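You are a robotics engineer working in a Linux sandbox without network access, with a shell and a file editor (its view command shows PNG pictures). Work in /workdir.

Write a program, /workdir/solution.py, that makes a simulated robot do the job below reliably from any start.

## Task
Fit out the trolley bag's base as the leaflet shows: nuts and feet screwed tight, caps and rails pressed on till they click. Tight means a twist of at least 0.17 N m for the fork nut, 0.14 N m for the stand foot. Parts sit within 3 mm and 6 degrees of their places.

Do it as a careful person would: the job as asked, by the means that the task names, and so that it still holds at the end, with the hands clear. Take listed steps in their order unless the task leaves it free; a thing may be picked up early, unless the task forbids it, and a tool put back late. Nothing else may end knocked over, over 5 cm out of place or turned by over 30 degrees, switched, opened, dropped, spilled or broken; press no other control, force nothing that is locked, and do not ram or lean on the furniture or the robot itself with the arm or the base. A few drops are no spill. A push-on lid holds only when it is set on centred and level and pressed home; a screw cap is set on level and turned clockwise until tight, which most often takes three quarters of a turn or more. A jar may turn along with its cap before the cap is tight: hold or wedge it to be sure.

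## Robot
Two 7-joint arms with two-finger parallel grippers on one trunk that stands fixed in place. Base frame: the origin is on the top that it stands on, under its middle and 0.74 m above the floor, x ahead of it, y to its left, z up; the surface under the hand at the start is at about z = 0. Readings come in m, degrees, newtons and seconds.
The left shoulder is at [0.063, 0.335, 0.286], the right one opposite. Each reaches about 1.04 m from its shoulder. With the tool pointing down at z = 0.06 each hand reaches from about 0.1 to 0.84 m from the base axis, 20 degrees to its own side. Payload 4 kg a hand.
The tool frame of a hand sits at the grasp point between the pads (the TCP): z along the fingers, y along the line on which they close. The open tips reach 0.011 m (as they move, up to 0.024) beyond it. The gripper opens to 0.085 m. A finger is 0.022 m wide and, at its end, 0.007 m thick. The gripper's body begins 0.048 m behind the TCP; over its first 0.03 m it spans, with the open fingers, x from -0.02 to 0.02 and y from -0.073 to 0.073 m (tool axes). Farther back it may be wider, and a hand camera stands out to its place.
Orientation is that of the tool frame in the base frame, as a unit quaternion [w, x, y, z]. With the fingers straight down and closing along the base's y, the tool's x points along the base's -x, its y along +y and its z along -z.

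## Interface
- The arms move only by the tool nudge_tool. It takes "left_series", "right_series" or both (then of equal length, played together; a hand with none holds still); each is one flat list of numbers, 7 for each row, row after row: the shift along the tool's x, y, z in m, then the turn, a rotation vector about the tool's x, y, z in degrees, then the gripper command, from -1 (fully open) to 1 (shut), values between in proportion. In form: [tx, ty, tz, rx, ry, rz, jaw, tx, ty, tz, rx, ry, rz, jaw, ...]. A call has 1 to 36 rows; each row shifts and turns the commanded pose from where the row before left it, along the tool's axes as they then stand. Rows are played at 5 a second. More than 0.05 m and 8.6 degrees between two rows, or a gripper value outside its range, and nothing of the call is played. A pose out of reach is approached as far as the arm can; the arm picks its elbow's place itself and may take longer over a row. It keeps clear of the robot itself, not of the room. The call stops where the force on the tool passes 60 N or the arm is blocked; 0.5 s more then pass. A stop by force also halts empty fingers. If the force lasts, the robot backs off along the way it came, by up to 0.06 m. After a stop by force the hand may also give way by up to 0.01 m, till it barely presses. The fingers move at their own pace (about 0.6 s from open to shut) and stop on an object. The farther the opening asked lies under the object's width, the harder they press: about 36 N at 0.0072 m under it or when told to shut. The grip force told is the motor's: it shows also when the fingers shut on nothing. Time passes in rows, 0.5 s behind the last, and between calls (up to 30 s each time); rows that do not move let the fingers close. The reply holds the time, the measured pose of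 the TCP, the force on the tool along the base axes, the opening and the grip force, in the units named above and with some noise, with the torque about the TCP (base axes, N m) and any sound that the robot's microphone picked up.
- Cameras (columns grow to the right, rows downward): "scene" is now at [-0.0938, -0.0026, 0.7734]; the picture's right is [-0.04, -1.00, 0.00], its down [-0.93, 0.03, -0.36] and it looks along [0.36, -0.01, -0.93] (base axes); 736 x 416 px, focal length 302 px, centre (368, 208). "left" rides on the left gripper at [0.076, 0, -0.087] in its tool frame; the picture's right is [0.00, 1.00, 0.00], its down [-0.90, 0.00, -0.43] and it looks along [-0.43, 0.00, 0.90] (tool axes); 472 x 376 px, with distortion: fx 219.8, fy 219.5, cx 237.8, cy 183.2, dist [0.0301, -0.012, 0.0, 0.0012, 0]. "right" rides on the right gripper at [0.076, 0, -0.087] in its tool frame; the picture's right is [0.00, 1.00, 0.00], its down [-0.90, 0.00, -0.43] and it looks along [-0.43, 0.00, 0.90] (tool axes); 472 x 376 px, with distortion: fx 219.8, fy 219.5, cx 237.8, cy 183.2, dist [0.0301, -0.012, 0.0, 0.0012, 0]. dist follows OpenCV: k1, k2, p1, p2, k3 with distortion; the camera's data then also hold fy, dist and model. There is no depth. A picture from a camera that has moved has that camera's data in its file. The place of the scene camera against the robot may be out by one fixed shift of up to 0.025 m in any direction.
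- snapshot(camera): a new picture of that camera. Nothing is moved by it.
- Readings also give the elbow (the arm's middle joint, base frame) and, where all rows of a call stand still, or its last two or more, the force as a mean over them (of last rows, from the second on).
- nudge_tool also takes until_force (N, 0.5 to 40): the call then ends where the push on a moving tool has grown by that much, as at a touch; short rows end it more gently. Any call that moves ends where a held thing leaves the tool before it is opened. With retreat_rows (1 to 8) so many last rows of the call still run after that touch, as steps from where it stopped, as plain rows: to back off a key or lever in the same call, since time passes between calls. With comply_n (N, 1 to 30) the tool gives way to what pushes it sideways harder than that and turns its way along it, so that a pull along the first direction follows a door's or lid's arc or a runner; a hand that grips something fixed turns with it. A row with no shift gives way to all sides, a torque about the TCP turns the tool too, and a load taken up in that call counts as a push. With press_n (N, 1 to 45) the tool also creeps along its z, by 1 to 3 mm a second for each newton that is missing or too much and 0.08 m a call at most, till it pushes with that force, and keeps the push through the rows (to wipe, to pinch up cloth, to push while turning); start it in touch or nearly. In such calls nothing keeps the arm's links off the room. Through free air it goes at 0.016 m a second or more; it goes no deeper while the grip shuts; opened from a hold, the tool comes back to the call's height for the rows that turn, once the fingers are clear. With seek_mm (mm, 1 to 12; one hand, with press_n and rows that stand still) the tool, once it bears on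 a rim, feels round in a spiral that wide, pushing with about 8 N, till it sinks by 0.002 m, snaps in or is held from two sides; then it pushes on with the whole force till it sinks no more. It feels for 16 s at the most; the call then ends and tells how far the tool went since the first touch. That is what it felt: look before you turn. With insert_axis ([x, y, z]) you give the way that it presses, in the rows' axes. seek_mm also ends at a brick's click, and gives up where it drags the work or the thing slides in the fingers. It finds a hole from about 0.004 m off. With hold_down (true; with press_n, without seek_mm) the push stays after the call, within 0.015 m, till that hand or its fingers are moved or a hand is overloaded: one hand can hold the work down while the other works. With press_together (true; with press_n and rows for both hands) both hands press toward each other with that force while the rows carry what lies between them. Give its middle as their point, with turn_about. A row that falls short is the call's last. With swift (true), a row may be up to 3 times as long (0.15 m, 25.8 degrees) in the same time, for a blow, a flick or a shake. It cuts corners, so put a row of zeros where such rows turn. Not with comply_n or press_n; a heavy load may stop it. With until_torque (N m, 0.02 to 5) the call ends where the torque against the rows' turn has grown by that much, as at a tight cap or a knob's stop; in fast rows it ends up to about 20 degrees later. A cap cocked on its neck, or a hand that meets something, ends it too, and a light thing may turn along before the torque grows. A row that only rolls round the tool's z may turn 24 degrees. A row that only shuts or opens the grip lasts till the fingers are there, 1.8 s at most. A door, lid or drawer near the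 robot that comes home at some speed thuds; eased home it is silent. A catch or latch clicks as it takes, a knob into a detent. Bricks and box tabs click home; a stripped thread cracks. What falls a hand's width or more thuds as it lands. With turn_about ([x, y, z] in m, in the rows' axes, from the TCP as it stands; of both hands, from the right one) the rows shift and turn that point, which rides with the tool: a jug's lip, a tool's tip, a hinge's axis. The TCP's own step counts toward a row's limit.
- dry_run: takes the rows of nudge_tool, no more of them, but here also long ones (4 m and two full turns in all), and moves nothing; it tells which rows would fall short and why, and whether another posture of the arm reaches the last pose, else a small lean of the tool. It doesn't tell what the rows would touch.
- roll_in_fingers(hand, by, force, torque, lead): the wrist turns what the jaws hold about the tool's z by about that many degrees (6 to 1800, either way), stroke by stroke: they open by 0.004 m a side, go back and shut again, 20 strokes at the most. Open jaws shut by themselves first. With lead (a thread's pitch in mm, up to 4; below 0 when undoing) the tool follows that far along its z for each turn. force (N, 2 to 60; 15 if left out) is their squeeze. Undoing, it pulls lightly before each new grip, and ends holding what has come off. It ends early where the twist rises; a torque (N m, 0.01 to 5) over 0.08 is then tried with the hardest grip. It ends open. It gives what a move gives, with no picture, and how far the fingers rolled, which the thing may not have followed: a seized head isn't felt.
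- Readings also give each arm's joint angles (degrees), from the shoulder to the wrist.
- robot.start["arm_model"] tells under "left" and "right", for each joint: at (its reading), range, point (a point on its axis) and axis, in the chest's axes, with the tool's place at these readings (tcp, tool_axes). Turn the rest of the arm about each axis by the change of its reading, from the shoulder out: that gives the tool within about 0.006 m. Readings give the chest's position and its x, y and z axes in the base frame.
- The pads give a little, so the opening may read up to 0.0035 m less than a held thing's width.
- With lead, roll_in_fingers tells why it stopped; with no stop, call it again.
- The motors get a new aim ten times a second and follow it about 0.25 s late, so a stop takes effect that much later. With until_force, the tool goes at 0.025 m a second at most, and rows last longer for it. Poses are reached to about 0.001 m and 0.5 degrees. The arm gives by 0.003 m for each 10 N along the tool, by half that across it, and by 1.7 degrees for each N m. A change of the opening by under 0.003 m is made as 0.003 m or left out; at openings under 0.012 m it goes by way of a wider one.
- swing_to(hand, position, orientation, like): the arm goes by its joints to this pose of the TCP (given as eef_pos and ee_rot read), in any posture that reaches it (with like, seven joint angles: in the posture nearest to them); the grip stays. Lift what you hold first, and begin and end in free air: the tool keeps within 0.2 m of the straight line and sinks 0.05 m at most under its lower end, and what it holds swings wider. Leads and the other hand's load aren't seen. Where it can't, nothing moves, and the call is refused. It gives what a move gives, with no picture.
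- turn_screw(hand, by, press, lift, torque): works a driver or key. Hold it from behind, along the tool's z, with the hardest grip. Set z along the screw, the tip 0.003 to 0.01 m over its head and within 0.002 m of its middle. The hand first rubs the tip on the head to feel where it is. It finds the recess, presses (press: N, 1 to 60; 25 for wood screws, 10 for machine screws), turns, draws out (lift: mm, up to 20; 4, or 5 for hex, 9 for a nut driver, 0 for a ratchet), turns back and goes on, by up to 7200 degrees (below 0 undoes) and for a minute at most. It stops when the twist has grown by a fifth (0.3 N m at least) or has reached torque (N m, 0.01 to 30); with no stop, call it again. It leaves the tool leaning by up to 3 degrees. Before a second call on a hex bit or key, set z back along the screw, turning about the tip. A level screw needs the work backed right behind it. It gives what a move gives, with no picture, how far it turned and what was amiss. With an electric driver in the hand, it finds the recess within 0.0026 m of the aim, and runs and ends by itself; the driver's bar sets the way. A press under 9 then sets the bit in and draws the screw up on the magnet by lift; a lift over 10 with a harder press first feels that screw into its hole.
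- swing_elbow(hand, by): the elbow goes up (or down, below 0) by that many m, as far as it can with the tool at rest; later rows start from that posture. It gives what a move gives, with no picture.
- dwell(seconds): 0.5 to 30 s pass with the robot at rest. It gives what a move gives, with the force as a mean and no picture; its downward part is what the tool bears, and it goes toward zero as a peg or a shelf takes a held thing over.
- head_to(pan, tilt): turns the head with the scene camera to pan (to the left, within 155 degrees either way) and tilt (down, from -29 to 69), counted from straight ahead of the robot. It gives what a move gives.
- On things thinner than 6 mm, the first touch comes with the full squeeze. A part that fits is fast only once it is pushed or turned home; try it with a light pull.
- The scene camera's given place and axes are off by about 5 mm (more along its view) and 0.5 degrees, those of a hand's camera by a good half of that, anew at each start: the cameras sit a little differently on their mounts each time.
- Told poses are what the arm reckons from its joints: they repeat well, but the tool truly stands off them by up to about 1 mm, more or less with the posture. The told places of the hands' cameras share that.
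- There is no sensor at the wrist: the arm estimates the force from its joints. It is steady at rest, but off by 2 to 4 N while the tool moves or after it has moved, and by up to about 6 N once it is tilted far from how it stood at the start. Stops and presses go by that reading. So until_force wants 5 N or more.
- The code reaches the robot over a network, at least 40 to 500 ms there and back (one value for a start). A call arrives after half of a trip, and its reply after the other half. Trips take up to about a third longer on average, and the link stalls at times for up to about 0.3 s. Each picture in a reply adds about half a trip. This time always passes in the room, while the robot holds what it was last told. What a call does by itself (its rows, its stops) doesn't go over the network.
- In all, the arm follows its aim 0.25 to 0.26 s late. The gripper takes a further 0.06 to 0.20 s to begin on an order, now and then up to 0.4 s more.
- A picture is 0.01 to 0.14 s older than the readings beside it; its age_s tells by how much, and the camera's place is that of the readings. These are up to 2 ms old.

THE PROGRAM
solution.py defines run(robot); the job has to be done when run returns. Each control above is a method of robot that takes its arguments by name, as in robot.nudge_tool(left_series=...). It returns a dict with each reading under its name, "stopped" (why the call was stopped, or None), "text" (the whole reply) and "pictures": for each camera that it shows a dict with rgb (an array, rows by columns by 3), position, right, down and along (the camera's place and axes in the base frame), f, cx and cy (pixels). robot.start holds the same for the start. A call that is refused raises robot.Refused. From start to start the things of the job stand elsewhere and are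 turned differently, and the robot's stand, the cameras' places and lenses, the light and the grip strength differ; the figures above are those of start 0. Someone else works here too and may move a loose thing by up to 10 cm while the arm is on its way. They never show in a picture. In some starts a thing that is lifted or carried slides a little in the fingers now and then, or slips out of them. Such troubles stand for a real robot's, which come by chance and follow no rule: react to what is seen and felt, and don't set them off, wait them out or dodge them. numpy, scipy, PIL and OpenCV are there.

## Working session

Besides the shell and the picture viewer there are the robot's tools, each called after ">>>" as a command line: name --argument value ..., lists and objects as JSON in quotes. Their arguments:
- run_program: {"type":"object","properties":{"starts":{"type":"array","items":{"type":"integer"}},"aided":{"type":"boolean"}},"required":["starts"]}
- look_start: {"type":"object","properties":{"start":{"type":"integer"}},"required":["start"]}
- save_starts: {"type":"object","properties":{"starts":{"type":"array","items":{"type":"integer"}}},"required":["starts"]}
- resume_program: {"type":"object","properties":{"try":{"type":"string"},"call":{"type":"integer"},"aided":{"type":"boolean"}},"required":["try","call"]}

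Start 0 reads:
time_s: 0.0
left_eef_pos: [0.5429, -0.0051, 0.2854]
left_ee_rot: [0.0, 0.0, 1.0, 0.0]
left_force: [0.0, 0.0, 0.0]
left_wrist_torque: [0.0, 0.0, 0.0]
left_gripper_width: 0.0851
left_gripper_force: 0.1
left_joint angles: [28.5, 41.6, -15.2, 50.9, 10.0, 88.6, 139.9]
left_elbow: [0.3069, 0.2029, 0.6021]
right_eef_pos: [0.4029, -0.4112, 0.3268]
right_ee_rot: [0.0, 0.0, 1.0, 0.0]
right_force: [0.0, 0.0, 0.0]
right_wrist_torque: [0.0, 0.0, 0.0]
right_gripper_width: 0.0851
right_gripper_force: 0.1
right_joint angles: [53.2, 22.6, 93.4, 98.0, -22.7, 84.0, -137.0]
right_elbow: [0.1701, -0.2032, 0.672]
chest position: [0.0003, -0.0, 0.2857]
chest axes: [[1.0, 0.0004, 0.0], [-0.0004, 1.0, 0.0], [0.0, 0.0, 1.0]]
head pan, tilt: [-2.1, 68.8]
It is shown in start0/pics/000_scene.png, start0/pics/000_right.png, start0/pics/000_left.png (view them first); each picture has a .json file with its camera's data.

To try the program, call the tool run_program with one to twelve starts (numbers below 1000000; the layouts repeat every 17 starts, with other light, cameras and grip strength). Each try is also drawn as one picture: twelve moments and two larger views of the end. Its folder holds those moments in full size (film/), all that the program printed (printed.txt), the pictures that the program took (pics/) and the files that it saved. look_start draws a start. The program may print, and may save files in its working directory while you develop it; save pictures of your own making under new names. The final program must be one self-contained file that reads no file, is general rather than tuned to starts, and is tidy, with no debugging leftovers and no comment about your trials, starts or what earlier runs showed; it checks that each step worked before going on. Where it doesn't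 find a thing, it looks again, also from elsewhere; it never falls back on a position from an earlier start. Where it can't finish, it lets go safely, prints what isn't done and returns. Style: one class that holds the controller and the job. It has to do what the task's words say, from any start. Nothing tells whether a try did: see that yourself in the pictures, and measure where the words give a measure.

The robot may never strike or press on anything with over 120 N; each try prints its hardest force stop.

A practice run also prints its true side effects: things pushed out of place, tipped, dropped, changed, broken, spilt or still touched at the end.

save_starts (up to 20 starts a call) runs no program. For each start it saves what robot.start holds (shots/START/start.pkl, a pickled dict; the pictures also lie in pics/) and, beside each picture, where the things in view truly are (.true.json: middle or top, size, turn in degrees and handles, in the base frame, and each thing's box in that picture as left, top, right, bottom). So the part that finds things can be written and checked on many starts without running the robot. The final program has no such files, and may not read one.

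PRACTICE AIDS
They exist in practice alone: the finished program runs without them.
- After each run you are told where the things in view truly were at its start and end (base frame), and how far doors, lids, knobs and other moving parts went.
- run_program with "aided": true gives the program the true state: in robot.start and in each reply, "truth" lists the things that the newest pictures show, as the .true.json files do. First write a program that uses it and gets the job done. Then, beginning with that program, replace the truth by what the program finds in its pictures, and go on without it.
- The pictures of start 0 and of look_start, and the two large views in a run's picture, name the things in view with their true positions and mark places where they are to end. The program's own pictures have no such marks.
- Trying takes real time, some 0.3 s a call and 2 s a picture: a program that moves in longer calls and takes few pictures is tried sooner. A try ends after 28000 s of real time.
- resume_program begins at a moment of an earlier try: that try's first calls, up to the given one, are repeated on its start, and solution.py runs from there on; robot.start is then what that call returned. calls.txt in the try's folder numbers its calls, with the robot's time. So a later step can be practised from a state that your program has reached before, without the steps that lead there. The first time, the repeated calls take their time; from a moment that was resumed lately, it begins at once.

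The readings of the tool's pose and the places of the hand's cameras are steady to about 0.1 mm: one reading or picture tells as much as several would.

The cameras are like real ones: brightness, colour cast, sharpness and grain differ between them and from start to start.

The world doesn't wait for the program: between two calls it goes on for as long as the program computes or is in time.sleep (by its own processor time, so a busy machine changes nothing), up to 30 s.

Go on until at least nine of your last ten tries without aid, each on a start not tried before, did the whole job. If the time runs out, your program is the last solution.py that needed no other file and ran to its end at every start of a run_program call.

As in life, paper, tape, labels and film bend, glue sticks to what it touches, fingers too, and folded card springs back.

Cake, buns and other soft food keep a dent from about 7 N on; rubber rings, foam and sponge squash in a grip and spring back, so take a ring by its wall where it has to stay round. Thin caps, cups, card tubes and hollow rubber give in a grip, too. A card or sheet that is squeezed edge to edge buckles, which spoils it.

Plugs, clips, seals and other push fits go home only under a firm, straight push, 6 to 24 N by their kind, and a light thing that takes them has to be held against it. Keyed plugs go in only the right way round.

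```bash
cd /workdir; ls -laR . | head -50; cat start0/pics/*.json; nproc; free -g; python3 -V; pip list 2>/dev/null
```

```text
.:
total 16
drwxr-xr-x  4 agent agent 4096 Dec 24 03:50 .
drwxr-xr-x 22 root  root  4096 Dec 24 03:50 ..
drwxr-xr-x  2 agent agent 4096 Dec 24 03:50 pics
drwxr-xr-x  3 agent agent 4096 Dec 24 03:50 start0

./pics:
total 8
drwxr-xr-x 2 agent agent 4096 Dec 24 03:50 .
drwxr-xr-x 4 agent agent 4096 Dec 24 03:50 ..

./start0:
total 12
drwxr-xr-x 3 agent agent 4096 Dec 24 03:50 .
drwxr-xr-x 4 agent agent 4096 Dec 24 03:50 ..
drwxr-xr-x 2 agent agent 4096 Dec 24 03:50 pics

./start0/pics:
total 932
drwxr-xr-x 2 agent agent   4096 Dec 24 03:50 .
drwxr-xr-x 3 agent agent   4096 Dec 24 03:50 ..
-rw-r--r-- 1 agent agent    270 Jan  1  1970 000_left.json
-rw-r--r-- 1 agent agent 288602 Jan  1  1970 000_left.png
-rw-r--r-- 1 agent agent    269 Jan  1  1970 000_right.json
-rw-r--r-- 1 agent agent 214895 Jan  1  1970 000_right.png
-rw-r--r-- 1 agent agent    199 Jan  1  1970 000_scene.json
-rw-r--r-- 1 agent agent 425127 Jan  1  1970 000_scene.png
{"position": [0.4671, -0.0047, 0.371], "right": [0.0017, 1.0, -0.0003], "down": [0.9028, -0.0014, 0.4301], "along": [0.4301, -0.001, -0.9028], "f": 219.8, "cx": 237.8, "cy": 183.2, "fy": 219.5, "dist": [0.0301, -0.012, 0.0, 0.0012, 0], "model": "radial", "age_s": 0.086}{"position": [0.3259, -0.4102, 0.4136], "right": [0.0017, 1.0, 0.0001], "down": [0.903, -0.0016, 0.4296], "along": [0.4297, -0.0006, -0.903], "f": 219.8, "cx": 237.8, "cy": 183.2, "fy": 219.5, "dist": [0.0301, -0.012, 0.0, 0.0012, 0], "model": "radial", "age_s": 0.098}{"position": [-0.0938, -0.0026, 0.7734], "right": [-0.037, -0.9993, 0.0], "down": [-0.9314, 0.0345, -0.3624], "along": [0.3621, -0.0134, -0.932], "f": 301.5, "cx": 368.0, "cy": 208.0, "age_s":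 0.097}2
               total        used        free      shared  buff/cache   available
Mem:               3           0           3           0           0           3
Swap:              0           0           0
Python 3.13.15
```

View /workdir/start0/pics/000_scene.png

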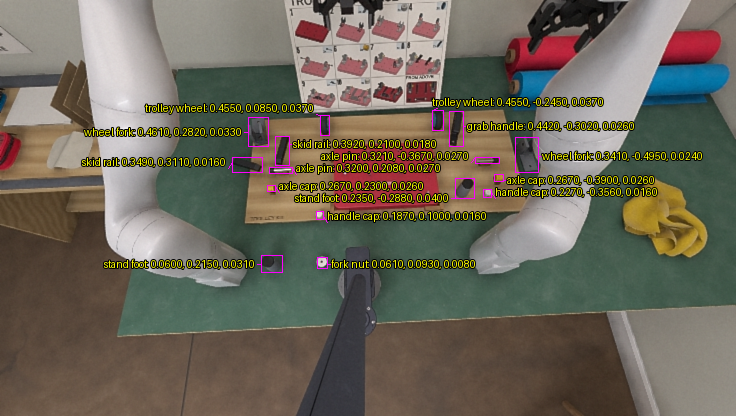

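View /workdir/start0/pics/000_right.png

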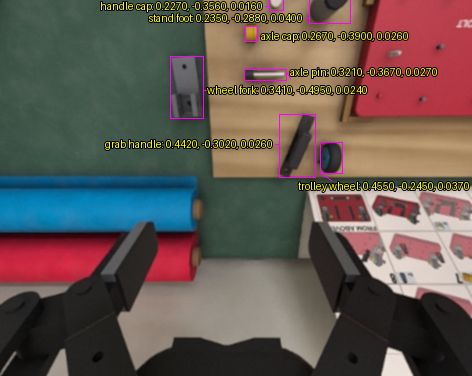

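View /workdir/start0/pics/000_left.png

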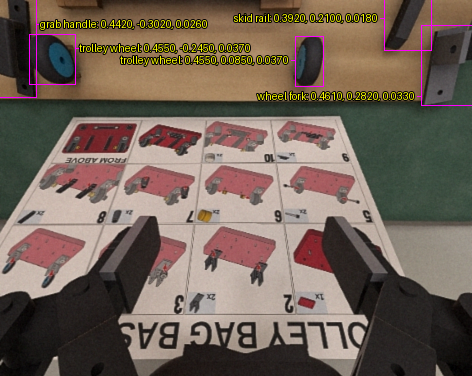

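>>> save_starts --starts '[0,1,2,3,4,5,6,7,8,9,10,11,12,13,14,15,16]'

```text
shots/0: start.pkl, pics/000_scene.true.json, pics/000_right.true.json, pics/000_left.true.json
shots/1: start.pkl, pics/000_scene.true.json, pics/000_right.true.json, pics/000_left.true.json
shots/2: start.pkl, pics/000_scene.true.json, pics/000_right.true.json, pics/000_left.true.json
shots/3: start.pkl, pics/000_scene.true.json, pics/000_right.true.json, pics/000_left.true.json
shots/4: start.pkl, pics/000_scene.true.json, pics/000_right.true.json, pics/000_left.true.json
shots/5: start.pkl, pics/000_scene.true.json, pics/000_right.true.json, pics/000_left.true.json
shots/6: start.pkl, pics/000_scene.true.json, pics/000_right.true.json, pics/000_left.true.json
shots/7: start.pkl, pics/000_scene.true.json, pics/000_right.true.json, pics/000_left.true.json
shots/8: start.pkl, pics/000_scene.true.json, pics/000_right.true.json, pics/000_left.true.json
shots/9: start.pkl, pics/000_scene.true.json, pics/000_right.true.json, pics/000_left.true.json
shots/10: start.pkl, pics/000_scene.true.json, pics/000_right.true.json, pics/000_left.true.json
shots/11: start.pkl, pics/000_scene.true.json, pics/000_right.true.json, pics/000_left.true.json
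shots/12: start.pkl, pics/000_scene.true.json, pics/000_right.true.json, pics/000_left.true.json
shots/13: start.pkl, pics/000_scene.true.json, pics/000_right.true.json, pics/000_left.true.json
shots/14: start.pkl, pics/000_scene.true.json, pics/000_right.true.json, pics/000_left.true.json
shots/15: start.pkl, pics/000_scene.true.json, pics/000_right.true.json, pics/000_left.true.json
shots/16: start.pkl, pics/000_scene.true.json, pics/000_right.true.json, pics/000_left.true.json
```

>>> look_start --start 1

```text
time_s: 0.0
left_eef_pos: [0.5433, 0.0093, 0.2912]
left_ee_rot: [-0.001, -0.001, 1.0, 0.0]
left_force: [0.0, 0.0, 0.0]
left_wrist_torque: [0.0, 0.0, 0.0]
left_gripper_width: 0.0853
left_gripper_force: 0.1
left_joint angles: [27.4, 40.1, -14.2, 52.4, 9.1, 88.4, 141.3]
left_elbow: [0.3018, 0.211, 0.608]
right_eef_pos: [0.439, -0.4208, 0.2659]
right_ee_rot: [0.0, -0.001, 1.0, 0.0]
right_force: [0.0, 0.0, 0.0]
right_wrist_torque: [0.0, 0.0, 0.0]
right_gripper_width: 0.0853
right_gripper_force: 0.1
right_joint angles: [40.6, 28.9, 81.1, 100.4, -29.3, 76.6, -133.2]
right_elbow: [0.2259, -0.2022, 0.651]
chest position: [0.0, 0.0, 0.286]
chest axes: [[1.0, 0.0004, 0.0], [-0.0004, 1.0, 0.0], [0.0, 0.0, 1.0]]
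head pan, tilt: [-14.8, 63.2]
pictures: runs/002_start1/pics/000_scene.png, runs/002_start1/pics/000_right.png, runs/002_start1/pics/000_left.png
```

```bash
cd /workdir; ls shots/0 shots/0/pics; python3 -c "
import pickle,json
s=pickle.load(open('shots/0/start.pkl','rb'))
for k,v in s.items():
    if k=='pictures':
        for c,p in v.items(): print(c,{a:(b if a!='rgb' else b.shape) for a,b in p.items()})
    else: print(k,':',v)
"; cat shots/0/pics/000_scene.true.json
```

```text
shots/0:
pics
start.pkl

shots/0/pics:
000_left.json
000_left.png
000_left.true.json
000_right.json
000_right.png
000_right.true.json
000_scene.json
000_scene.png
000_scene.true.json
stopped : None
text : time_s: 0.0
left_eef_pos: [0.5429, -0.0051, 0.2854]
left_ee_rot: [0.0, 0.0, 1.0, 0.0]
left_force: [0.0, 0.0, 0.0]
left_wrist_torque: [0.0, 0.0, 0.0]
left_gripper_width: 0.0851
left_gripper_force: 0.1
left_joint angles: [28.5, 41.6, -15.2, 50.9, 10.0, 88.6, 139.9]
left_elbow: [0.3069, 0.2029, 0.6021]
right_eef_pos: [0.4029, -0.4112, 0.3268]
right_ee_rot: [0.0, 0.0, 1.0, 0.0]
right_force: [0.0, 0.0, 0.0]
right_wrist_torque: [0.0, 0.0, 0.0]
right_gripper_width: 0.0851
right_gripper_force: 0.1
right_joint angles: [53.2, 22.6, 93.4, 98.0, -22.7, 84.0, -137.0]
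right_elbow: [0.1701, -0.2032, 0.672]
chest position: [0.0003, -0.0, 0.2857]
chest axes: [[1.0, 0.0004, 0.0], [-0.0004, 1.0, 0.0], [0.0, 0.0, 1.0]]
head pan, tilt: [-2.1, 68.8]
time_s : 0.0
left_eef_pos : [0.5429, -0.0051, 0.2854]
left_ee_rot : [0.0, 0.0, 1.0, 0.0]
left_force : [0.0, 0.0, 0.0]
left_wrist_torque : [0.0, 0.0, 0.0]
left_gripper_width : 0.0851
left_gripper_force : 0.1
left_joint angles : [28.5, 41.6, -15.2, 50.9, 10.0, 88.6, 139.9]
left_elbow : [0.3069, 0.2029, 0.6021]
right_eef_pos : [0.4029, -0.4112, 0.3268]
right_ee_rot : [0.0, 0.0, 1.0, 0.0]
right_force : [0.0, 0.0, 0.0]
right_wrist_torque : [0.0, 0.0, 0.0]
right_gripper_width : 0.0851
right_gripper_force : 0.1
right_joint angles : [53.2, 22.6, 93.4, 98.0, -22.7, 84.0, -137.0]
right_elbow : [0.1701, -0.2032, 0.672]
chest position : [0.0003, -0.0, 0.2857]
chest axes : [[1.0, 0.0004, 0.0], [-0.0004, 1.0, 0.0], [0.0, 0.0, 1.0]]
head pan, tilt : [-2.1, 68.8]
scene {'position': array([-0.0938, -0.0026,  0.7734]), 'right': array([-0.037 , -0.9993,  0.    ]), 'down': array([-0.9314,  0.0345, -0.3624]), 'along': array([ 0.3621, -0.0134, -0.932 ]), 'f': 301.5, 'cx': 368.0, 'cy': 208.0, 'age_s': 0.097, 'rgb': (416, 736, 3)}
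right {'position': array([ 0.3259, -0.4102,  0.4136]), 'right': array([1.7e-03, 1.0e+00, 1.0e-04]), 'down': array([ 0.903 , -0.0016,  0.4296]), 'along': array([ 4.297e-01, -6.000e-04, -9.030e-01]), 'f': 219.8, 'cx': 237.8, 'cy': 183.2, 'fy': 219.5, 'dist': array([ 0.0301, -0.012 ,  0.    ,  0.0012,  0.    ]), 'model': 'radial', 'age_s': 0.098, 'rgb': (376, 472, 3)}
left {'position': array([ 0.4671, -0.0047,  0.371 ]), 'right': array([ 1.7e-03,  1.0e+00, -3.0e-04]), 'down': array([ 0.9028, -0.0014,  0.4301]), 'along': array([ 0.4301, -0.001 , -0.9028]), 'f': 219.8, 'cx': 237.8, 'cy': 183.2, 'fy': 219.5, 'dist': array([ 0.0301, -0.012 ,  0.    ,  0.0012,  0.    ]), 'model': 'radial', 'age_s': 0.086, 'rgb': (376, 472, 3)}
arm_model : {'left': {'at': [28.46, 41.58, -15.16, 50.87, 10.01, 88.57, 139.86], 'range': [[-175.0, 175.0], [-126.0, 126.0], [-175.0, 175.0], [2.0, 145.0], [-175.0, 175.0], [-117.0, 117.0], [-175.0, 175.0]], 'point': [[0.06, 0.33, -0.1283], [0.0626, 0.3347, 0.0], [0.1884, 0.2738, 0.1574], [0.3071, 0.2024, 0.3159], [0.4623, 0.0632, 0.3118], [0.5431, -0.0052, 0.3091], [0.543, -0.0054, 0.1417]], 'axis': [[0.0, 0.0, -1.0], [0.4766, 0.8791, 0.0], [0.5835, -0.3163, 0.748], [0.632, 0.7553, -0.1736], [0.7639, -0.6449, -0.0249], [0.6451, 0.7641, 0.0001], [0.0001, 0.0001, -1.0]], 'slides': [False, False, False, False, False, False, False], 'tcp': [0.543, -0.0053, -0.0004], 'tool_axes': [[-1.0, 0.0005, -0.0001], [0.0005, 1.0, 0.0001], [0.0001, 0.0001, -1.0]]}, 'right': {'at': [53.19, 22.59, 93.38, 97.97, -22.7, 83.99, -137.02], 'range': [[-175.0, 175.0], [-126.0, 126.0], [-175.0, 175.0], [2.0, 145.0], [-175.0, 175.0], [-117.0, 117.0], [-175.0, 175.0]], 'point': [[0.06, -0.33, -0.1283], [0.0643, -0.3332, 0.0], [0.1178, -0.2723, 0.1943], [0.1701, -0.2031, 0.3861], [0.3255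, -0.34, 0.3616], [0.4027, -0.4117, 0.3504], [0.4027, -0.4114, 0.183]], 'axis': [[0.0, 0.0, 1.0], [-0.8007, 0.5991, 0.0], [-0.2302, -0.3076, -0.9233], [0.5994, 0.7026, -0.3835], [-0.7274, 0.6781, 0.1055], [0.6819, 0.7315, 0.0002], [0.0005, -0.0007, 1.0]], 'slides': [False, False, False, False, False, False, False], 'tcp': [0.4026, -0.4113, 0.0409], 'tool_axes': [[-1.0, 0.0002, 0.0005], [0.0002, 1.0, 0.0007], [-0.0005, 0.0007, -1.0]]}}
{"time_s": 0.0, "things": [{"name": "grab handle", "centre": [0.442, -0.302, 0.026], "size": [0.12, 0.022, 0.034], "yaw": 163.0, "tilt": 0, "foot_top_z": [0.009, 0.043], "box": [449, 111, 463, 146]}, {"name": "wheel fork", "centre": [0.461, 0.282, 0.033], "size": [0.038, 0.094, 0.048], "yaw": 100.0, "tilt": 0, "foot_top_z": [0.009, 0.057], "box": [248, 117, 268, 146]}, {"name": "trolley wheel", "centre": [0.455, 0.085, 0.037], "size": [0.056, 0.056, 0.021], "yaw": -29.0, "tilt": 90, "foot_top_z": [0.009, 0.065], "box": [320, 115, 329, 135]}, {"name": "axle pin", "centre": [0.32, 0.208, 0.027], "size": [0.016, 0.016, 0.063], "yaw": -180.0, "tilt": 90, "foot_top_z": [0.018, 0.036], "box": [269, 167, 292, 173]}, {"name": "wheel fork", "centre": [0.341, -0.495, 0.024], "size": [0.038, 0.094, 0.048], "yaw": -87.0, "tilt": 0, "foot_top_z": [0.0, 0.048], "box": [515, 137, 538, 172]}, {"name": "trolley wheel", "centre": [0.455, -0.245, 0.037], "size": [0.056, 0.056, 0.021], "yaw": -29.0, "tilt": 90, "foot_top_z": [0.009, 0.065], "box": [432, 110, 443, 130]}, {"name": "axle pin", "centre": [0.321, -0.367, 0.027], "size": [0.016, 0.016, 0.063], "yaw": 0.0, "tilt": 90, "foot_top_z": [0.018, 0.036], "box": [475, 157, 499, 163]}, {"name": "fork nut", "centre": [0.061, 0.093, 0.008], "size": [0.025, 0.025, 0.016], "yaw": 124.0, "tilt": 0, "foot_top_z": [0.0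, 0.016], "box": [317, 257, 327, 268]}, {"name": "axle cap", "centre": [0.267, 0.23, 0.026], "size": [0.018, 0.018, 0.016], "yaw": 180.0, "tilt": 90, "foot_top_z": [0.015, 0.036], "box": [267, 185, 275, 191]}, {"name": "skid rail", "centre": [0.392, 0.21, 0.018], "size": [0.018, 0.092, 0.017], "yaw": 79.0, "tilt": 0, "foot_top_z": [0.009, 0.026], "box": [275, 136, 289, 165]}, {"name": "stand foot", "centre": [0.06, 0.215, 0.031], "size": [0.034, 0.034, 0.062], "yaw": -76.0, "tilt": 0, "foot_top_z": [0.0, 0.062], "box": [261, 255, 282, 272]}, {"name": "handle cap", "centre": [0.187, 0.1, 0.016], "size": [0.017, 0.017, 0.014], "yaw": 127.0, "tilt": 0, "foot_top_z": [0.009, 0.023], "box": [316, 211, 323, 219]}, {"name": "axle cap", "centre": [0.267, -0.39, 0.026], "size": [0.018, 0.018, 0.016], "yaw": 0.0, "tilt": 90, "foot_top_z": [0.015, 0.036], "box": [494, 174, 503, 181]}, {"name": "skid rail", "centre": [0.349, 0.311, 0.016], "size": [0.018, 0.092, 0.017], "yaw": -23.0, "tilt": 9, "foot_top_z": [0.0, 0.032], "box": [232, 157, 262, 172]}, {"name": "stand foot", "centre": [0.235, -0.288, 0.04], "size": [0.034, 0.034, 0.062], "yaw": -95.0, "tilt": 0, "foot_top_z": [0.009, 0.071], "box": [455, 178, 474, 198]}, {"name": "handle cap", "centre": [0.227, -0.356, 0.016], "size": [0.017, 0.017, 0.014], "yaw": -14.0, "tilt": 0, "foot_top_z": [0.009, 0.023], "box": [483, 189, 491, 197]}]}
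```

View /workdir/runs/002_start1/pics/000_scene.png

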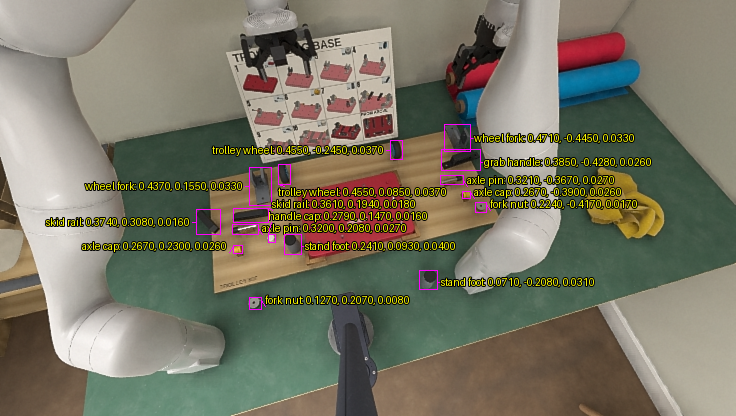

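```bash
cd /workdir; cat > tab.py <<'E'
import json,pickle
for s in range(17):
    th={}
    for c in ['scene','left','right']:
        for t in json.load(open(f'shots/{s}/pics/000_{c}.true.json'))['things']:
            th[(t['name'],tuple(t['centre']))]=t
    st=pickle.load(open(f'shots/{s}/start.pkl','rb'))
    print('---',s,st['head pan, tilt'],st['left_eef_pos'],st['right_eef_pos'],st['chest position'], st['pictures']['scene']['f'], st['pictures']['left']['f'])
    for k in sorted(th):
        t=th[k]; print('  ',t['name'],t['centre'],t['yaw'],t['tilt'], t['size'] if s==0 else '', {a:b for a,b in t.items() if a not in('name','centre','size','yaw','tilt','foot_top_z','box')} or '')
E
python3 tab.py
```

```text
--- 0 [-2.1, 68.8] [0.5429, -0.0051, 0.2854] [0.4029, -0.4112, 0.3268] [0.0003, -0.0, 0.2857] 301.5 219.8
   axle cap [0.267, -0.39, 0.026] 0.0 90 [0.018, 0.018, 0.016] 
   axle cap [0.267, 0.23, 0.026] 180.0 90 [0.018, 0.018, 0.016] 
   axle pin [0.32, 0.208, 0.027] -180.0 90 [0.016, 0.016, 0.063] 
   axle pin [0.321, -0.367, 0.027] 0.0 90 [0.016, 0.016, 0.063] 
   fork nut [0.061, 0.093, 0.008] 124.0 0 [0.025, 0.025, 0.016] 
   grab handle [0.442, -0.302, 0.026] 163.0 0 [0.12, 0.022, 0.034] 
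   handle cap [0.187, 0.1, 0.016] 127.0 0 [0.017, 0.017, 0.014] 
   handle cap [0.227, -0.356, 0.016] -14.0 0 [0.017, 0.017, 0.014] 
   skid rail [0.349, 0.311, 0.016] -23.0 9 [0.018, 0.092, 0.017] 
   skid rail [0.392, 0.21, 0.018] 79.0 0 [0.018, 0.092, 0.017] 
   stand foot [0.06, 0.215, 0.031] -76.0 0 [0.034, 0.034, 0.062] 
   stand foot [0.235, -0.288, 0.04] -95.0 0 [0.034, 0.034, 0.062] 
   trolley wheel [0.455, -0.245, 0.037] -29.0 90 [0.056, 0.056, 0.021] 
   trolley wheel [0.455, 0.085, 0.037] -29.0 90 [0.056, 0.056, 0.021] 
   wheel fork [0.341, -0.495, 0.024] -87.0 0 [0.038, 0.094, 0.048] 
   wheel fork [0.461, 0.282, 0.033] 100.0 0 [0.038, 0.094, 0.048] 
--- 1 [-14.8, 63.2] [0.5433, 0.0093, 0.2912] [0.439, -0.4208, 0.2659] [0.0, 0.0, 0.286] 312.7 219.8
   axle cap [0.267, -0.39, 0.026] 0.0 90  
   axle cap [0.267, 0.23, 0.026] 180.0 90  
   axle pin [0.32, 0.208, 0.027] -180.0 90  
   axle pin [0.321, -0.367, 0.027] 0.0 90  
   fork nut [0.127, 0.207, 0.008] 142.0 0  
   fork nut [0.224, -0.417, 0.017] -34.0 0  
   grab handle [0.385, -0.428, 0.026] -84.0 0  
   handle cap [0.279, 0.147, 0.016] 79.0 0  
   skid rail [0.361, 0.194, 0.018] 175.0 0  
   skid rail [0.374, 0.308, 0.016] 123.0 14  
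   stand foot [0.071, -0.208, 0.031] -136.0 0  
   stand foot [0.241, 0.093, 0.04] 6.0 0  
   trolley wheel [0.455, -0.245, 0.037] 7.0 90  
   trolley wheel [0.455, 0.085, 0.037] 8.0 90  
   wheel fork [0.437, 0.155, 0.033] -90.0 0  
   wheel fork [0.471, -0.445, 0.033] 89.0 0  
--- 2 [-3.9, 60.4] [0.4563, -0.0597, 0.3639] [0.4054, -0.4286, 0.3363] [-0.0001, 0.0002, 0.2859] 288.0 219.8
   axle cap [0.267, -0.39, 0.026] 0.0 90  
   axle cap [0.267, 0.23, 0.026] 180.0 90  
   axle pin [0.32, 0.208, 0.027] -180.0 90  
   axle pin [0.321, -0.367, 0.027] 0.0 90  
   fork nut [0.057, 0.094, 0.008] -14.0 0  
   fork nut [0.217, -0.417, 0.017] 113.0 0  
   grab handle [0.368, -0.463, 0.026] 99.0 8  
   handle cap [0.119, 0.184, 0.007] 82.0 0  
   skid rail [0.395, 0.289, 0.018] -98.0 0  
   skid rail [0.398, 0.227, 0.018] 97.0 0  
   stand foot [0.233, -0.321, 0.04] 66.0 0  
   stand foot [0.295, 0.364, 0.016] 171.0 93  
   trolley wheel [0.455, -0.245, 0.037] 18.0 90  
   trolley wheel [0.455, 0.085, 0.037] 18.0 90  
   wheel fork [0.437, 0.155, 0.033] -90.0 0  
   wheel fork [0.467, -0.35, 0.033] 93.0 0  
--- 3 [9.7, 63.2] [0.3904, 0.4906, 0.3567] [0.3757, 0.0174, 0.3478] [0.0, 0.0001, 0.2858] 278.5 219.8
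   axle cap [0.267, -0.09, 0.026] 0.0 90  
   axle cap [0.267, 0.53, 0.026] 180.0 90  
   axle pin [0.32, -0.068, 0.027] 0.0 90  
   axle pin [0.32, 0.508, 0.027] -180.0 90  
   fork nut [0.131, -0.143, 0.008] 21.0 0  
   fork nut [0.244, 0.469, 0.017] -54.0 0  
   grab handle [0.367, -0.009, 0.026] -94.0 0  
   handle cap [0.192, -0.049, 0.016] -36.0 0  
   skid rail [0.415, 0.599, 0.018] 144.0 0  
   skid rail [0.522, 0.605, 0.009] -162.0 90  
   stand foot [0.184, 0.037, 0.04] 47.0 0  
   trolley pan [0.29, 0.22, 0.034] -90.0 0  
   trolley wheel [0.455, 0.055, 0.037] -17.0 90  
   trolley wheel [0.455, 0.385, 0.037] -17.0 90  
   wheel fork [0.345, -0.241, 0.024] 100.0 0  
   wheel fork [0.464, 0.484, 0.033] -24.0 0  
--- 4 [9.9, 64.7] [0.42, 0.346, 0.3535] [0.3759, -0.0118, 0.362] [-0.0, -0.0, 0.2857] 309.5 219.8
   axle cap [0.217, -0.14, 0.026] 0.0 90  
   axle cap [0.217, 0.48, 0.026] 180.0 90  
   axle pin [0.27, 0.458, 0.027] -180.0 90  
   axle pin [0.271, -0.117, 0.027] 0.0 90  
   fork nut [0.006, -0.12, 0.008] -143.0 0  
   fork nut [0.012, 0.405, 0.008] 176.0 0  
   grab handle [0.324, -0.228, 0.023] 19.0 11  
   handle cap [0.055, -0.138, 0.007] -97.0 0  
   handle cap [0.203, 0.41, 0.016] -116.0 0  
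   skid rail [0.385, 0.547, 0.018] -16.0 0  
   skid rail [0.444, 0.536, 0.018] 176.0 0  
   stand foot [0.208, -0.089, 0.04] 95.0 0  
   trolley wheel [0.405, 0.005, 0.037] -48.0 90  
   trolley wheel [0.405, 0.335, 0.037] -48.0 90  
   wheel fork [0.357, 0.437, 0.033] 83.0 0  
   wheel fork [0.436, -0.134, 0.033] 0.0 0  
--- 5 [-8.9, 63.6] [0.4411, 0.1312, 0.2707] [0.3737, -0.268, 0.3473] [0.0001, 0.0, 0.2857] 257.1 219.8
   axle cap [0.267, -0.29, 0.026] 0.0 90  
   axle cap [0.267, 0.33, 0.026] 180.0 90  
   axle pin [0.32, -0.268, 0.027] 0.0 90  
   axle pin [0.32, 0.308, 0.027] -180.0 90  
   fork nut [0.102, -0.25, 0.008] -90.0 0  
   fork nut [0.166, 0.402, 0.012] 104.0 44  
   grab handle [0.287, -0.386, 0.023] -41.0 7  
   handle cap [0.292, 0.203, 0.016] 89.0 0  
   skid rail [0.375, 0.35, 0.018] -158.0 0  
   skid rail [0.512, 0.389, 0.016] 108.0 10  
   stand foot [0.123, -0.106, 0.031] -24.0 0  
   stand foot [0.137, 0.233, 0.031] 18.0 0  
   trolley wheel [0.455, -0.145, 0.037] -86.0 90  
   trolley wheel [0.455, 0.185, 0.037] -86.0 90  
   wheel fork [0.469, -0.306, 0.033] -28.0 0  
   wheel fork [0.492, 0.301, 0.033] -23.0 0  
--- 6 [-5.2, 65.0] [0.4456, 0.1127, 0.2657] [0.4915, -0.2311, 0.3115] [0.0, 0.0001, 0.2858] 313.2 219.8
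   axle cap [0.267, -0.29, 0.026] 0.0 90  
   axle cap [0.267, 0.33, 0.026] 180.0 90  
   axle pin [0.32, 0.308, 0.027] -180.0 90  
   axle pin [0.321, -0.267, 0.027] 0.0 90  
   fork nut [0.16, -0.289, 0.012] 87.0 90  
   fork nut [0.283, 0.391, 0.017] -105.0 0  
   grab handle [0.437, -0.332, 0.026] 171.0 0  
   handle cap [0.204, 0.292, 0.016] 2.0 0  
   skid rail [0.44, 0.315, 0.018] -90.0 0  
   skid rail [0.481, 0.381, 0.018] -52.0 0  
   stand foot [0.075, 0.185, 0.031] -85.0 0  
   stand foot [0.124, -0.1, 0.031] -172.0 0  
   trolley wheel [0.455, -0.145, 0.037] -126.0 90  
   trolley wheel [0.455, 0.185, 0.037] -126.0 90  
   wheel fork [0.438, 0.261, 0.033] -74.0 0  
   wheel fork [0.45, -0.228, 0.033] -141.0 0  
--- 7 [4.6, 64.5] [0.445, 0.1152, 0.2723] [0.4665, -0.34, 0.2796] [0.0, 0.0, 0.2859] 268.7 219.8
   axle cap [0.267, -0.29, 0.026] 0.0 90  
   axle cap [0.267, 0.33, 0.026] 180.0 90  
   axle pin [0.32, 0.308, 0.027] -180.0 90  
   axle pin [0.321, -0.267, 0.027] 0.0 90  
   fork nut [0.186, -0.431, 0.008] 24.0 0  
   fork nut [0.225, 0.357, 0.017] -96.0 0  
   grab handle [0.432, -0.244, 0.026] -19.0 0  
   handle cap [0.185, 0.316, 0.016] -166.0 0  
   skid rail [0.309, 0.403, 0.017] 162.0 11  
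   skid rail [0.393, 0.397, 0.018] 5.0 0  
   stand foot [0.051, 0.198, 0.031] 36.0 0  
   stand foot [0.114, -0.125, 0.031] 143.0 0  
   trolley wheel [0.455, -0.145, 0.037] -38.0 90  
   trolley wheel [0.455, 0.185, 0.037] -38.0 90  
   wheel fork [0.315, -0.437, 0.024] 72.0 0  
   wheel fork [0.437, 0.255, 0.033] -90.0 0  
--- 8 [14.6, 66.3] [0.4041, 0.2205, 0.3436] [0.4988, -0.3351, 0.244] [0.0, 0.0001, 0.2857] 333.9 219.8
   axle cap [0.267, -0.19, 0.026] 0.0 90  
   axle cap [0.267, 0.43, 0.026] 180.0 90  
   axle pin [0.32, -0.168, 0.027] 0.0 90  
   axle pin [0.32, 0.408, 0.027] -180.0 90  
   fork nut [0.134, -0.212, 0.008] 150.0 0  
   fork nut [0.151, 0.299, 0.008] 98.0 0  
   grab handle [0.377, -0.271, 0.025] 97.0 7  
   handle cap [0.231, 0.512, 0.008] 175.0 90  
   skid rail [0.395, 0.487, 0.018] 133.0 0  
   skid rail [0.44, 0.415, 0.018] -90.0 0  
   stand foot [0.132, 0.373, 0.016] -90.0 93  
   stand foot [0.252, -0.075, 0.04] 130.0 0  
   trolley wheel [0.455, -0.045, 0.037] -62.0 90  
   trolley wheel [0.455, 0.285, 0.037] -61.0 90  
   wheel fork [0.437, 0.355, 0.033] -90.0 0  
   wheel fork [0.458, -0.118, 0.033] -90.0 0  
--- 9 [1.2, 63.8] [0.4462, 0.1108, 0.2753] [0.498, -0.2895, 0.3114] [-0.0, 0.0001, 0.2857] 277.2 219.8
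   axle cap [0.267, -0.29, 0.026] 0.0 90  
   axle cap [0.267, 0.33, 0.026] 180.0 90  
   axle pin [0.32, -0.268, 0.027] 0.0 90  
   axle pin [0.32, 0.308, 0.027] -180.0 90  
   fork nut [0.125, -0.248, 0.008] 93.0 0  
   fork nut [0.236, 0.208, 0.017] 138.0 0  
   grab handle [0.407, -0.375, 0.024] 132.0 8  
   handle cap [0.133, 0.188, 0.007] -9.0 0  
   skid rail [0.393, 0.384, 0.018] 71.0 0  
   skid rail [0.398, 0.312, 0.018] 83.0 0  
   stand foot [0.125, -0.14, 0.031] 39.0 0  
   stand foot [0.181, 0.215, 0.04] -114.0 0  
   trolley wheel [0.455, -0.145, 0.037] -28.0 90  
   trolley wheel [0.455, 0.185, 0.037] -27.0 90  
   wheel fork [0.437, 0.255, 0.033] -90.0 0  
   wheel fork [0.439, -0.232, 0.033] 36.0 0  
--- 10 [-6.5, 62.8] [0.5402, 0.0607, 0.3078] [0.458, -0.2931, 0.3251] [-0.0, 0.0001, 0.2859] 316.5 219.8
   axle cap [0.267, -0.29, 0.026] 0.0 90  
   axle cap [0.267, 0.33, 0.026] 180.0 90  
   axle pin [0.32, 0.308, 0.027] -180.0 90  
   axle pin [0.321, -0.267, 0.027] 0.0 90  
   fork nut [0.205, -0.342, 0.017] 118.0 0  
   fork nut [0.291, 0.387, 0.017] -120.0 0  
   grab handle [0.469, -0.377, 0.024] 102.0 7  
   handle cap [0.158, 0.285, 0.008] -60.0 86  
   skid rail [0.351, 0.406, 0.017] -165.0 10  
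   skid rail [0.421, 0.318, 0.018] 92.0 0  
   stand foot [0.189, 0.358, 0.04] 163.0 0  
   stand foot [0.265, -0.237, 0.04] 26.0 0  
   trolley wheel [0.455, -0.145, 0.037] -8.0 90  
   trolley wheel [0.455, 0.185, 0.037] -8.0 90  
   wheel fork [0.309, 0.242, 0.033] -92.0 0  
   wheel fork [0.437, -0.215, 0.033] -90.0 0  
--- 11 [12.1, 68.8] [0.4277, 0.1688, 0.3342] [0.5022, -0.2073, 0.2571] [-0.0001, -0.0002, 0.2858] 341.7 219.8
   axle cap [0.217, -0.24, 0.026] 0.0 90  
   axle cap [0.217, 0.38, 0.026] 180.0 90  
   axle pin [0.27, 0.358, 0.027] -180.0 90  
   axle pin [0.271, -0.217, 0.027] 0.0 90  
   fork nut [0.162, -0.384, 0.008] 26.0 0  
   fork nut [0.205, 0.439, 0.017] 125.0 0  
   grab handle [0.437, -0.24, 0.026] -146.0 0  
   handle cap [0.222, 0.234, 0.016] -133.0 0  
   skid rail [0.435, 0.448, 0.018] -122.0 0  
   skid rail [0.454, 0.369, 0.018] 109.0 0  
   stand foot [-0.001, 0.425, 0.031] -12.0 0  
   stand foot [0.02, -0.127, 0.031] -178.0 0  
   trolley wheel [0.405, -0.095, 0.037] -93.0 90  
   trolley wheel [0.405, 0.235, 0.037] -93.0 90  
   wheel fork [0.317, -0.321, 0.031] -75.0 15  
   wheel fork [0.33, 0.469, 0.03] 165.0 8  
--- 12 [10.2, 63.8] [0.5001, 0.2134, 0.2754] [0.4407, -0.1341, 0.2993] [0.0002, -0.0001, 0.2858] 251.0 219.8
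   axle cap [0.217, -0.24, 0.026] 0.0 90  
   axle cap [0.217, 0.38, 0.026] 180.0 90  
   axle pin [0.27, 0.358, 0.027] -180.0 90  
   axle pin [0.271, -0.217, 0.027] 0.0 90  
   fork nut [0.017, 0.41, 0.008] -50.0 0  
   fork nut [0.097, -0.203, 0.008] 59.0 0  
   grab handle [0.382, -0.22, 0.026] 4.0 0  
   handle cap [0.163, -0.29, 0.016] 119.0 0  
   skid rail [0.39, 0.365, 0.018] -90.0 0  
   skid rail [0.458, 0.449, 0.017] -105.0 11  
   stand foot [0.148, -0.136, 0.04] -57.0 0  
   stand foot [0.206, 0.436, 0.04] -147.0 0  
   trolley wheel [0.405, -0.095, 0.037] -40.0 90  
   trolley wheel [0.405, 0.235, 0.037] -40.0 90  
   wheel fork [0.329, -0.342, 0.029] -69.0 18  
   wheel fork [0.387, 0.305, 0.033] -90.0 0  
--- 13 [-0.9, 64.0] [0.4584, 0.0367, 0.364] [0.242, -0.7587, 0.296] [-0.0001, -0.0002, 0.2858] 321.0 219.8
   axle cap [0.267, -0.39, 0.026] 0.0 90  
   axle cap [0.267, 0.23, 0.026] 180.0 90  
   axle pin [0.32, 0.208, 0.027] -180.0 90  
   axle pin [0.321, -0.367, 0.027] 0.0 90  
   fork nut [0.225, -0.407, 0.017] 26.0 0  
   fork nut [0.238, 0.152, 0.017] 88.0 0  
   grab handle [0.412, -0.335, 0.026] 23.0 0  
   handle cap [0.217, 0.285, 0.016] -10.0 0  
   skid rail [0.342, 0.325, 0.009] -82.0 90  
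   skid rail [0.44, 0.215, 0.018] -90.0 0  
   stand foot [0.084, 0.082, 0.031] 105.0 0  
   stand foot [0.271, -0.287, 0.04] 153.0 0  
   trolley wheel [0.455, -0.245, 0.037] 5.0 90  
   trolley wheel [0.455, 0.085, 0.037] 5.0 90  
   wheel fork [0.404, 0.165, 0.033] -98.0 0  
   wheel fork [0.407, -0.482, 0.03] -44.0 8  
--- 14 [9.4, 60.1] [0.4599, 0.6221, 0.3025] [0.3756, 0.0099, 0.2585] [-0.0001, 0.0001, 0.2858] 268.4 219.8
   axle cap [0.267, -0.09, 0.026] 0.0 90  
   axle cap [0.267, 0.53, 0.026] 180.0 90  
   axle pin [0.32, -0.068, 0.027] 0.0 90  
   axle pin [0.32, 0.508, 0.027] -180.0 90  
   fork nut [0.117, -0.098, 0.008] -173.0 0  
   fork nut [0.258, 0.574, 0.017] -92.0 0  
   grab handle [0.393, -0.115, 0.026] -59.0 0  
   handle cap [0.186, -0.144, 0.016] 79.0 0  
   skid rail [0.435, 0.599, 0.018] 101.0 0  
   skid rail [0.44, 0.515, 0.018] -90.0 0  
   stand foot [0.238, 0.446, 0.04] -50.0 0  
   stand foot [0.272, 0.008, 0.04] 66.0 0  
   trolley wheel [0.455, 0.055, 0.037] -46.0 90  
   trolley wheel [0.455, 0.385, 0.037] -46.0 90  
   wheel fork [0.437, 0.455, 0.033] -90.0 0  
   wheel fork [0.484, -0.044, 0.033] -163.0 0  
--- 15 [28.0, 65.5] [0.4292, 0.1653, 0.2849] [0.4396, -0.1355, 0.3026] [-0.0001, -0.0, 0.2857] 281.5 219.8
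   axle cap [0.217, -0.24, 0.026] 0.0 90  
   axle cap [0.217, 0.38, 0.026] 180.0 90  
   axle pin [0.27, 0.358, 0.027] -180.0 90  
   axle pin [0.271, -0.217, 0.027] 0.0 90  
   fork nut [0.08, 0.237, 0.008] -49.0 0  
   fork nut [0.133, -0.2, 0.017] 107.0 0  
   grab handle [0.405, -0.276, 0.026] 176.0 0  
   handle cap [0.009, -0.22, 0.007] 33.0 0  
   skid rail [0.305, 0.453, 0.017] -157.0 11  
   skid rail [0.402, 0.404, 0.018] -134.0 0  
   stand foot [0.175, 0.302, 0.04] 91.0 0  
   stand foot [0.215, -0.182, 0.04] 2.0 0  
   trolley wheel [0.405, -0.095, 0.037] 3.0 90  
   trolley wheel [0.405, 0.235, 0.037] 3.0 90  
   wheel fork [0.352, -0.211, 0.033] -86.0 0  
   wheel fork [0.387, 0.305, 0.033] -90.0 0  
--- 16 [13.5, 62.4] [0.4419, 0.1275, 0.3221] [0.4055, -0.2185, 0.3598] [0.0001, -0.0, 0.2858] 333.4 219.8
   axle cap [0.217, -0.24, 0.026] 0.0 90  
   axle cap [0.217, 0.38, 0.026] 180.0 90  
   axle pin [0.27, 0.358, 0.027] -180.0 90  
   axle pin [0.271, -0.217, 0.027] 0.0 90  
   fork nut [0.108, -0.264, 0.012] 89.0 90  
   grab handle [0.391, -0.334, 0.024] -97.0 6  
   handle cap [0.063, -0.256, 0.007] -52.0 0  
   handle cap [0.114, 0.246, 0.008] 79.0 86  
   skid rail [0.308, 0.344, 0.018] -177.0 0  
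   skid rail [0.39, 0.415, 0.018] -90.0 0  
   stand foot [0.14, -0.123, 0.04] -169.0 0  
   stand foot [0.2, 0.327, 0.04] 93.0 0  
   trolley wheel [0.405, -0.095, 0.037] -24.0 90  
   trolley wheel [0.405, 0.235, 0.037] -24.0 90  
   wheel fork [0.33, -0.169, 0.033] -14.0 0  
   wheel fork [0.451, 0.343, 0.033] 176.0 0  
```

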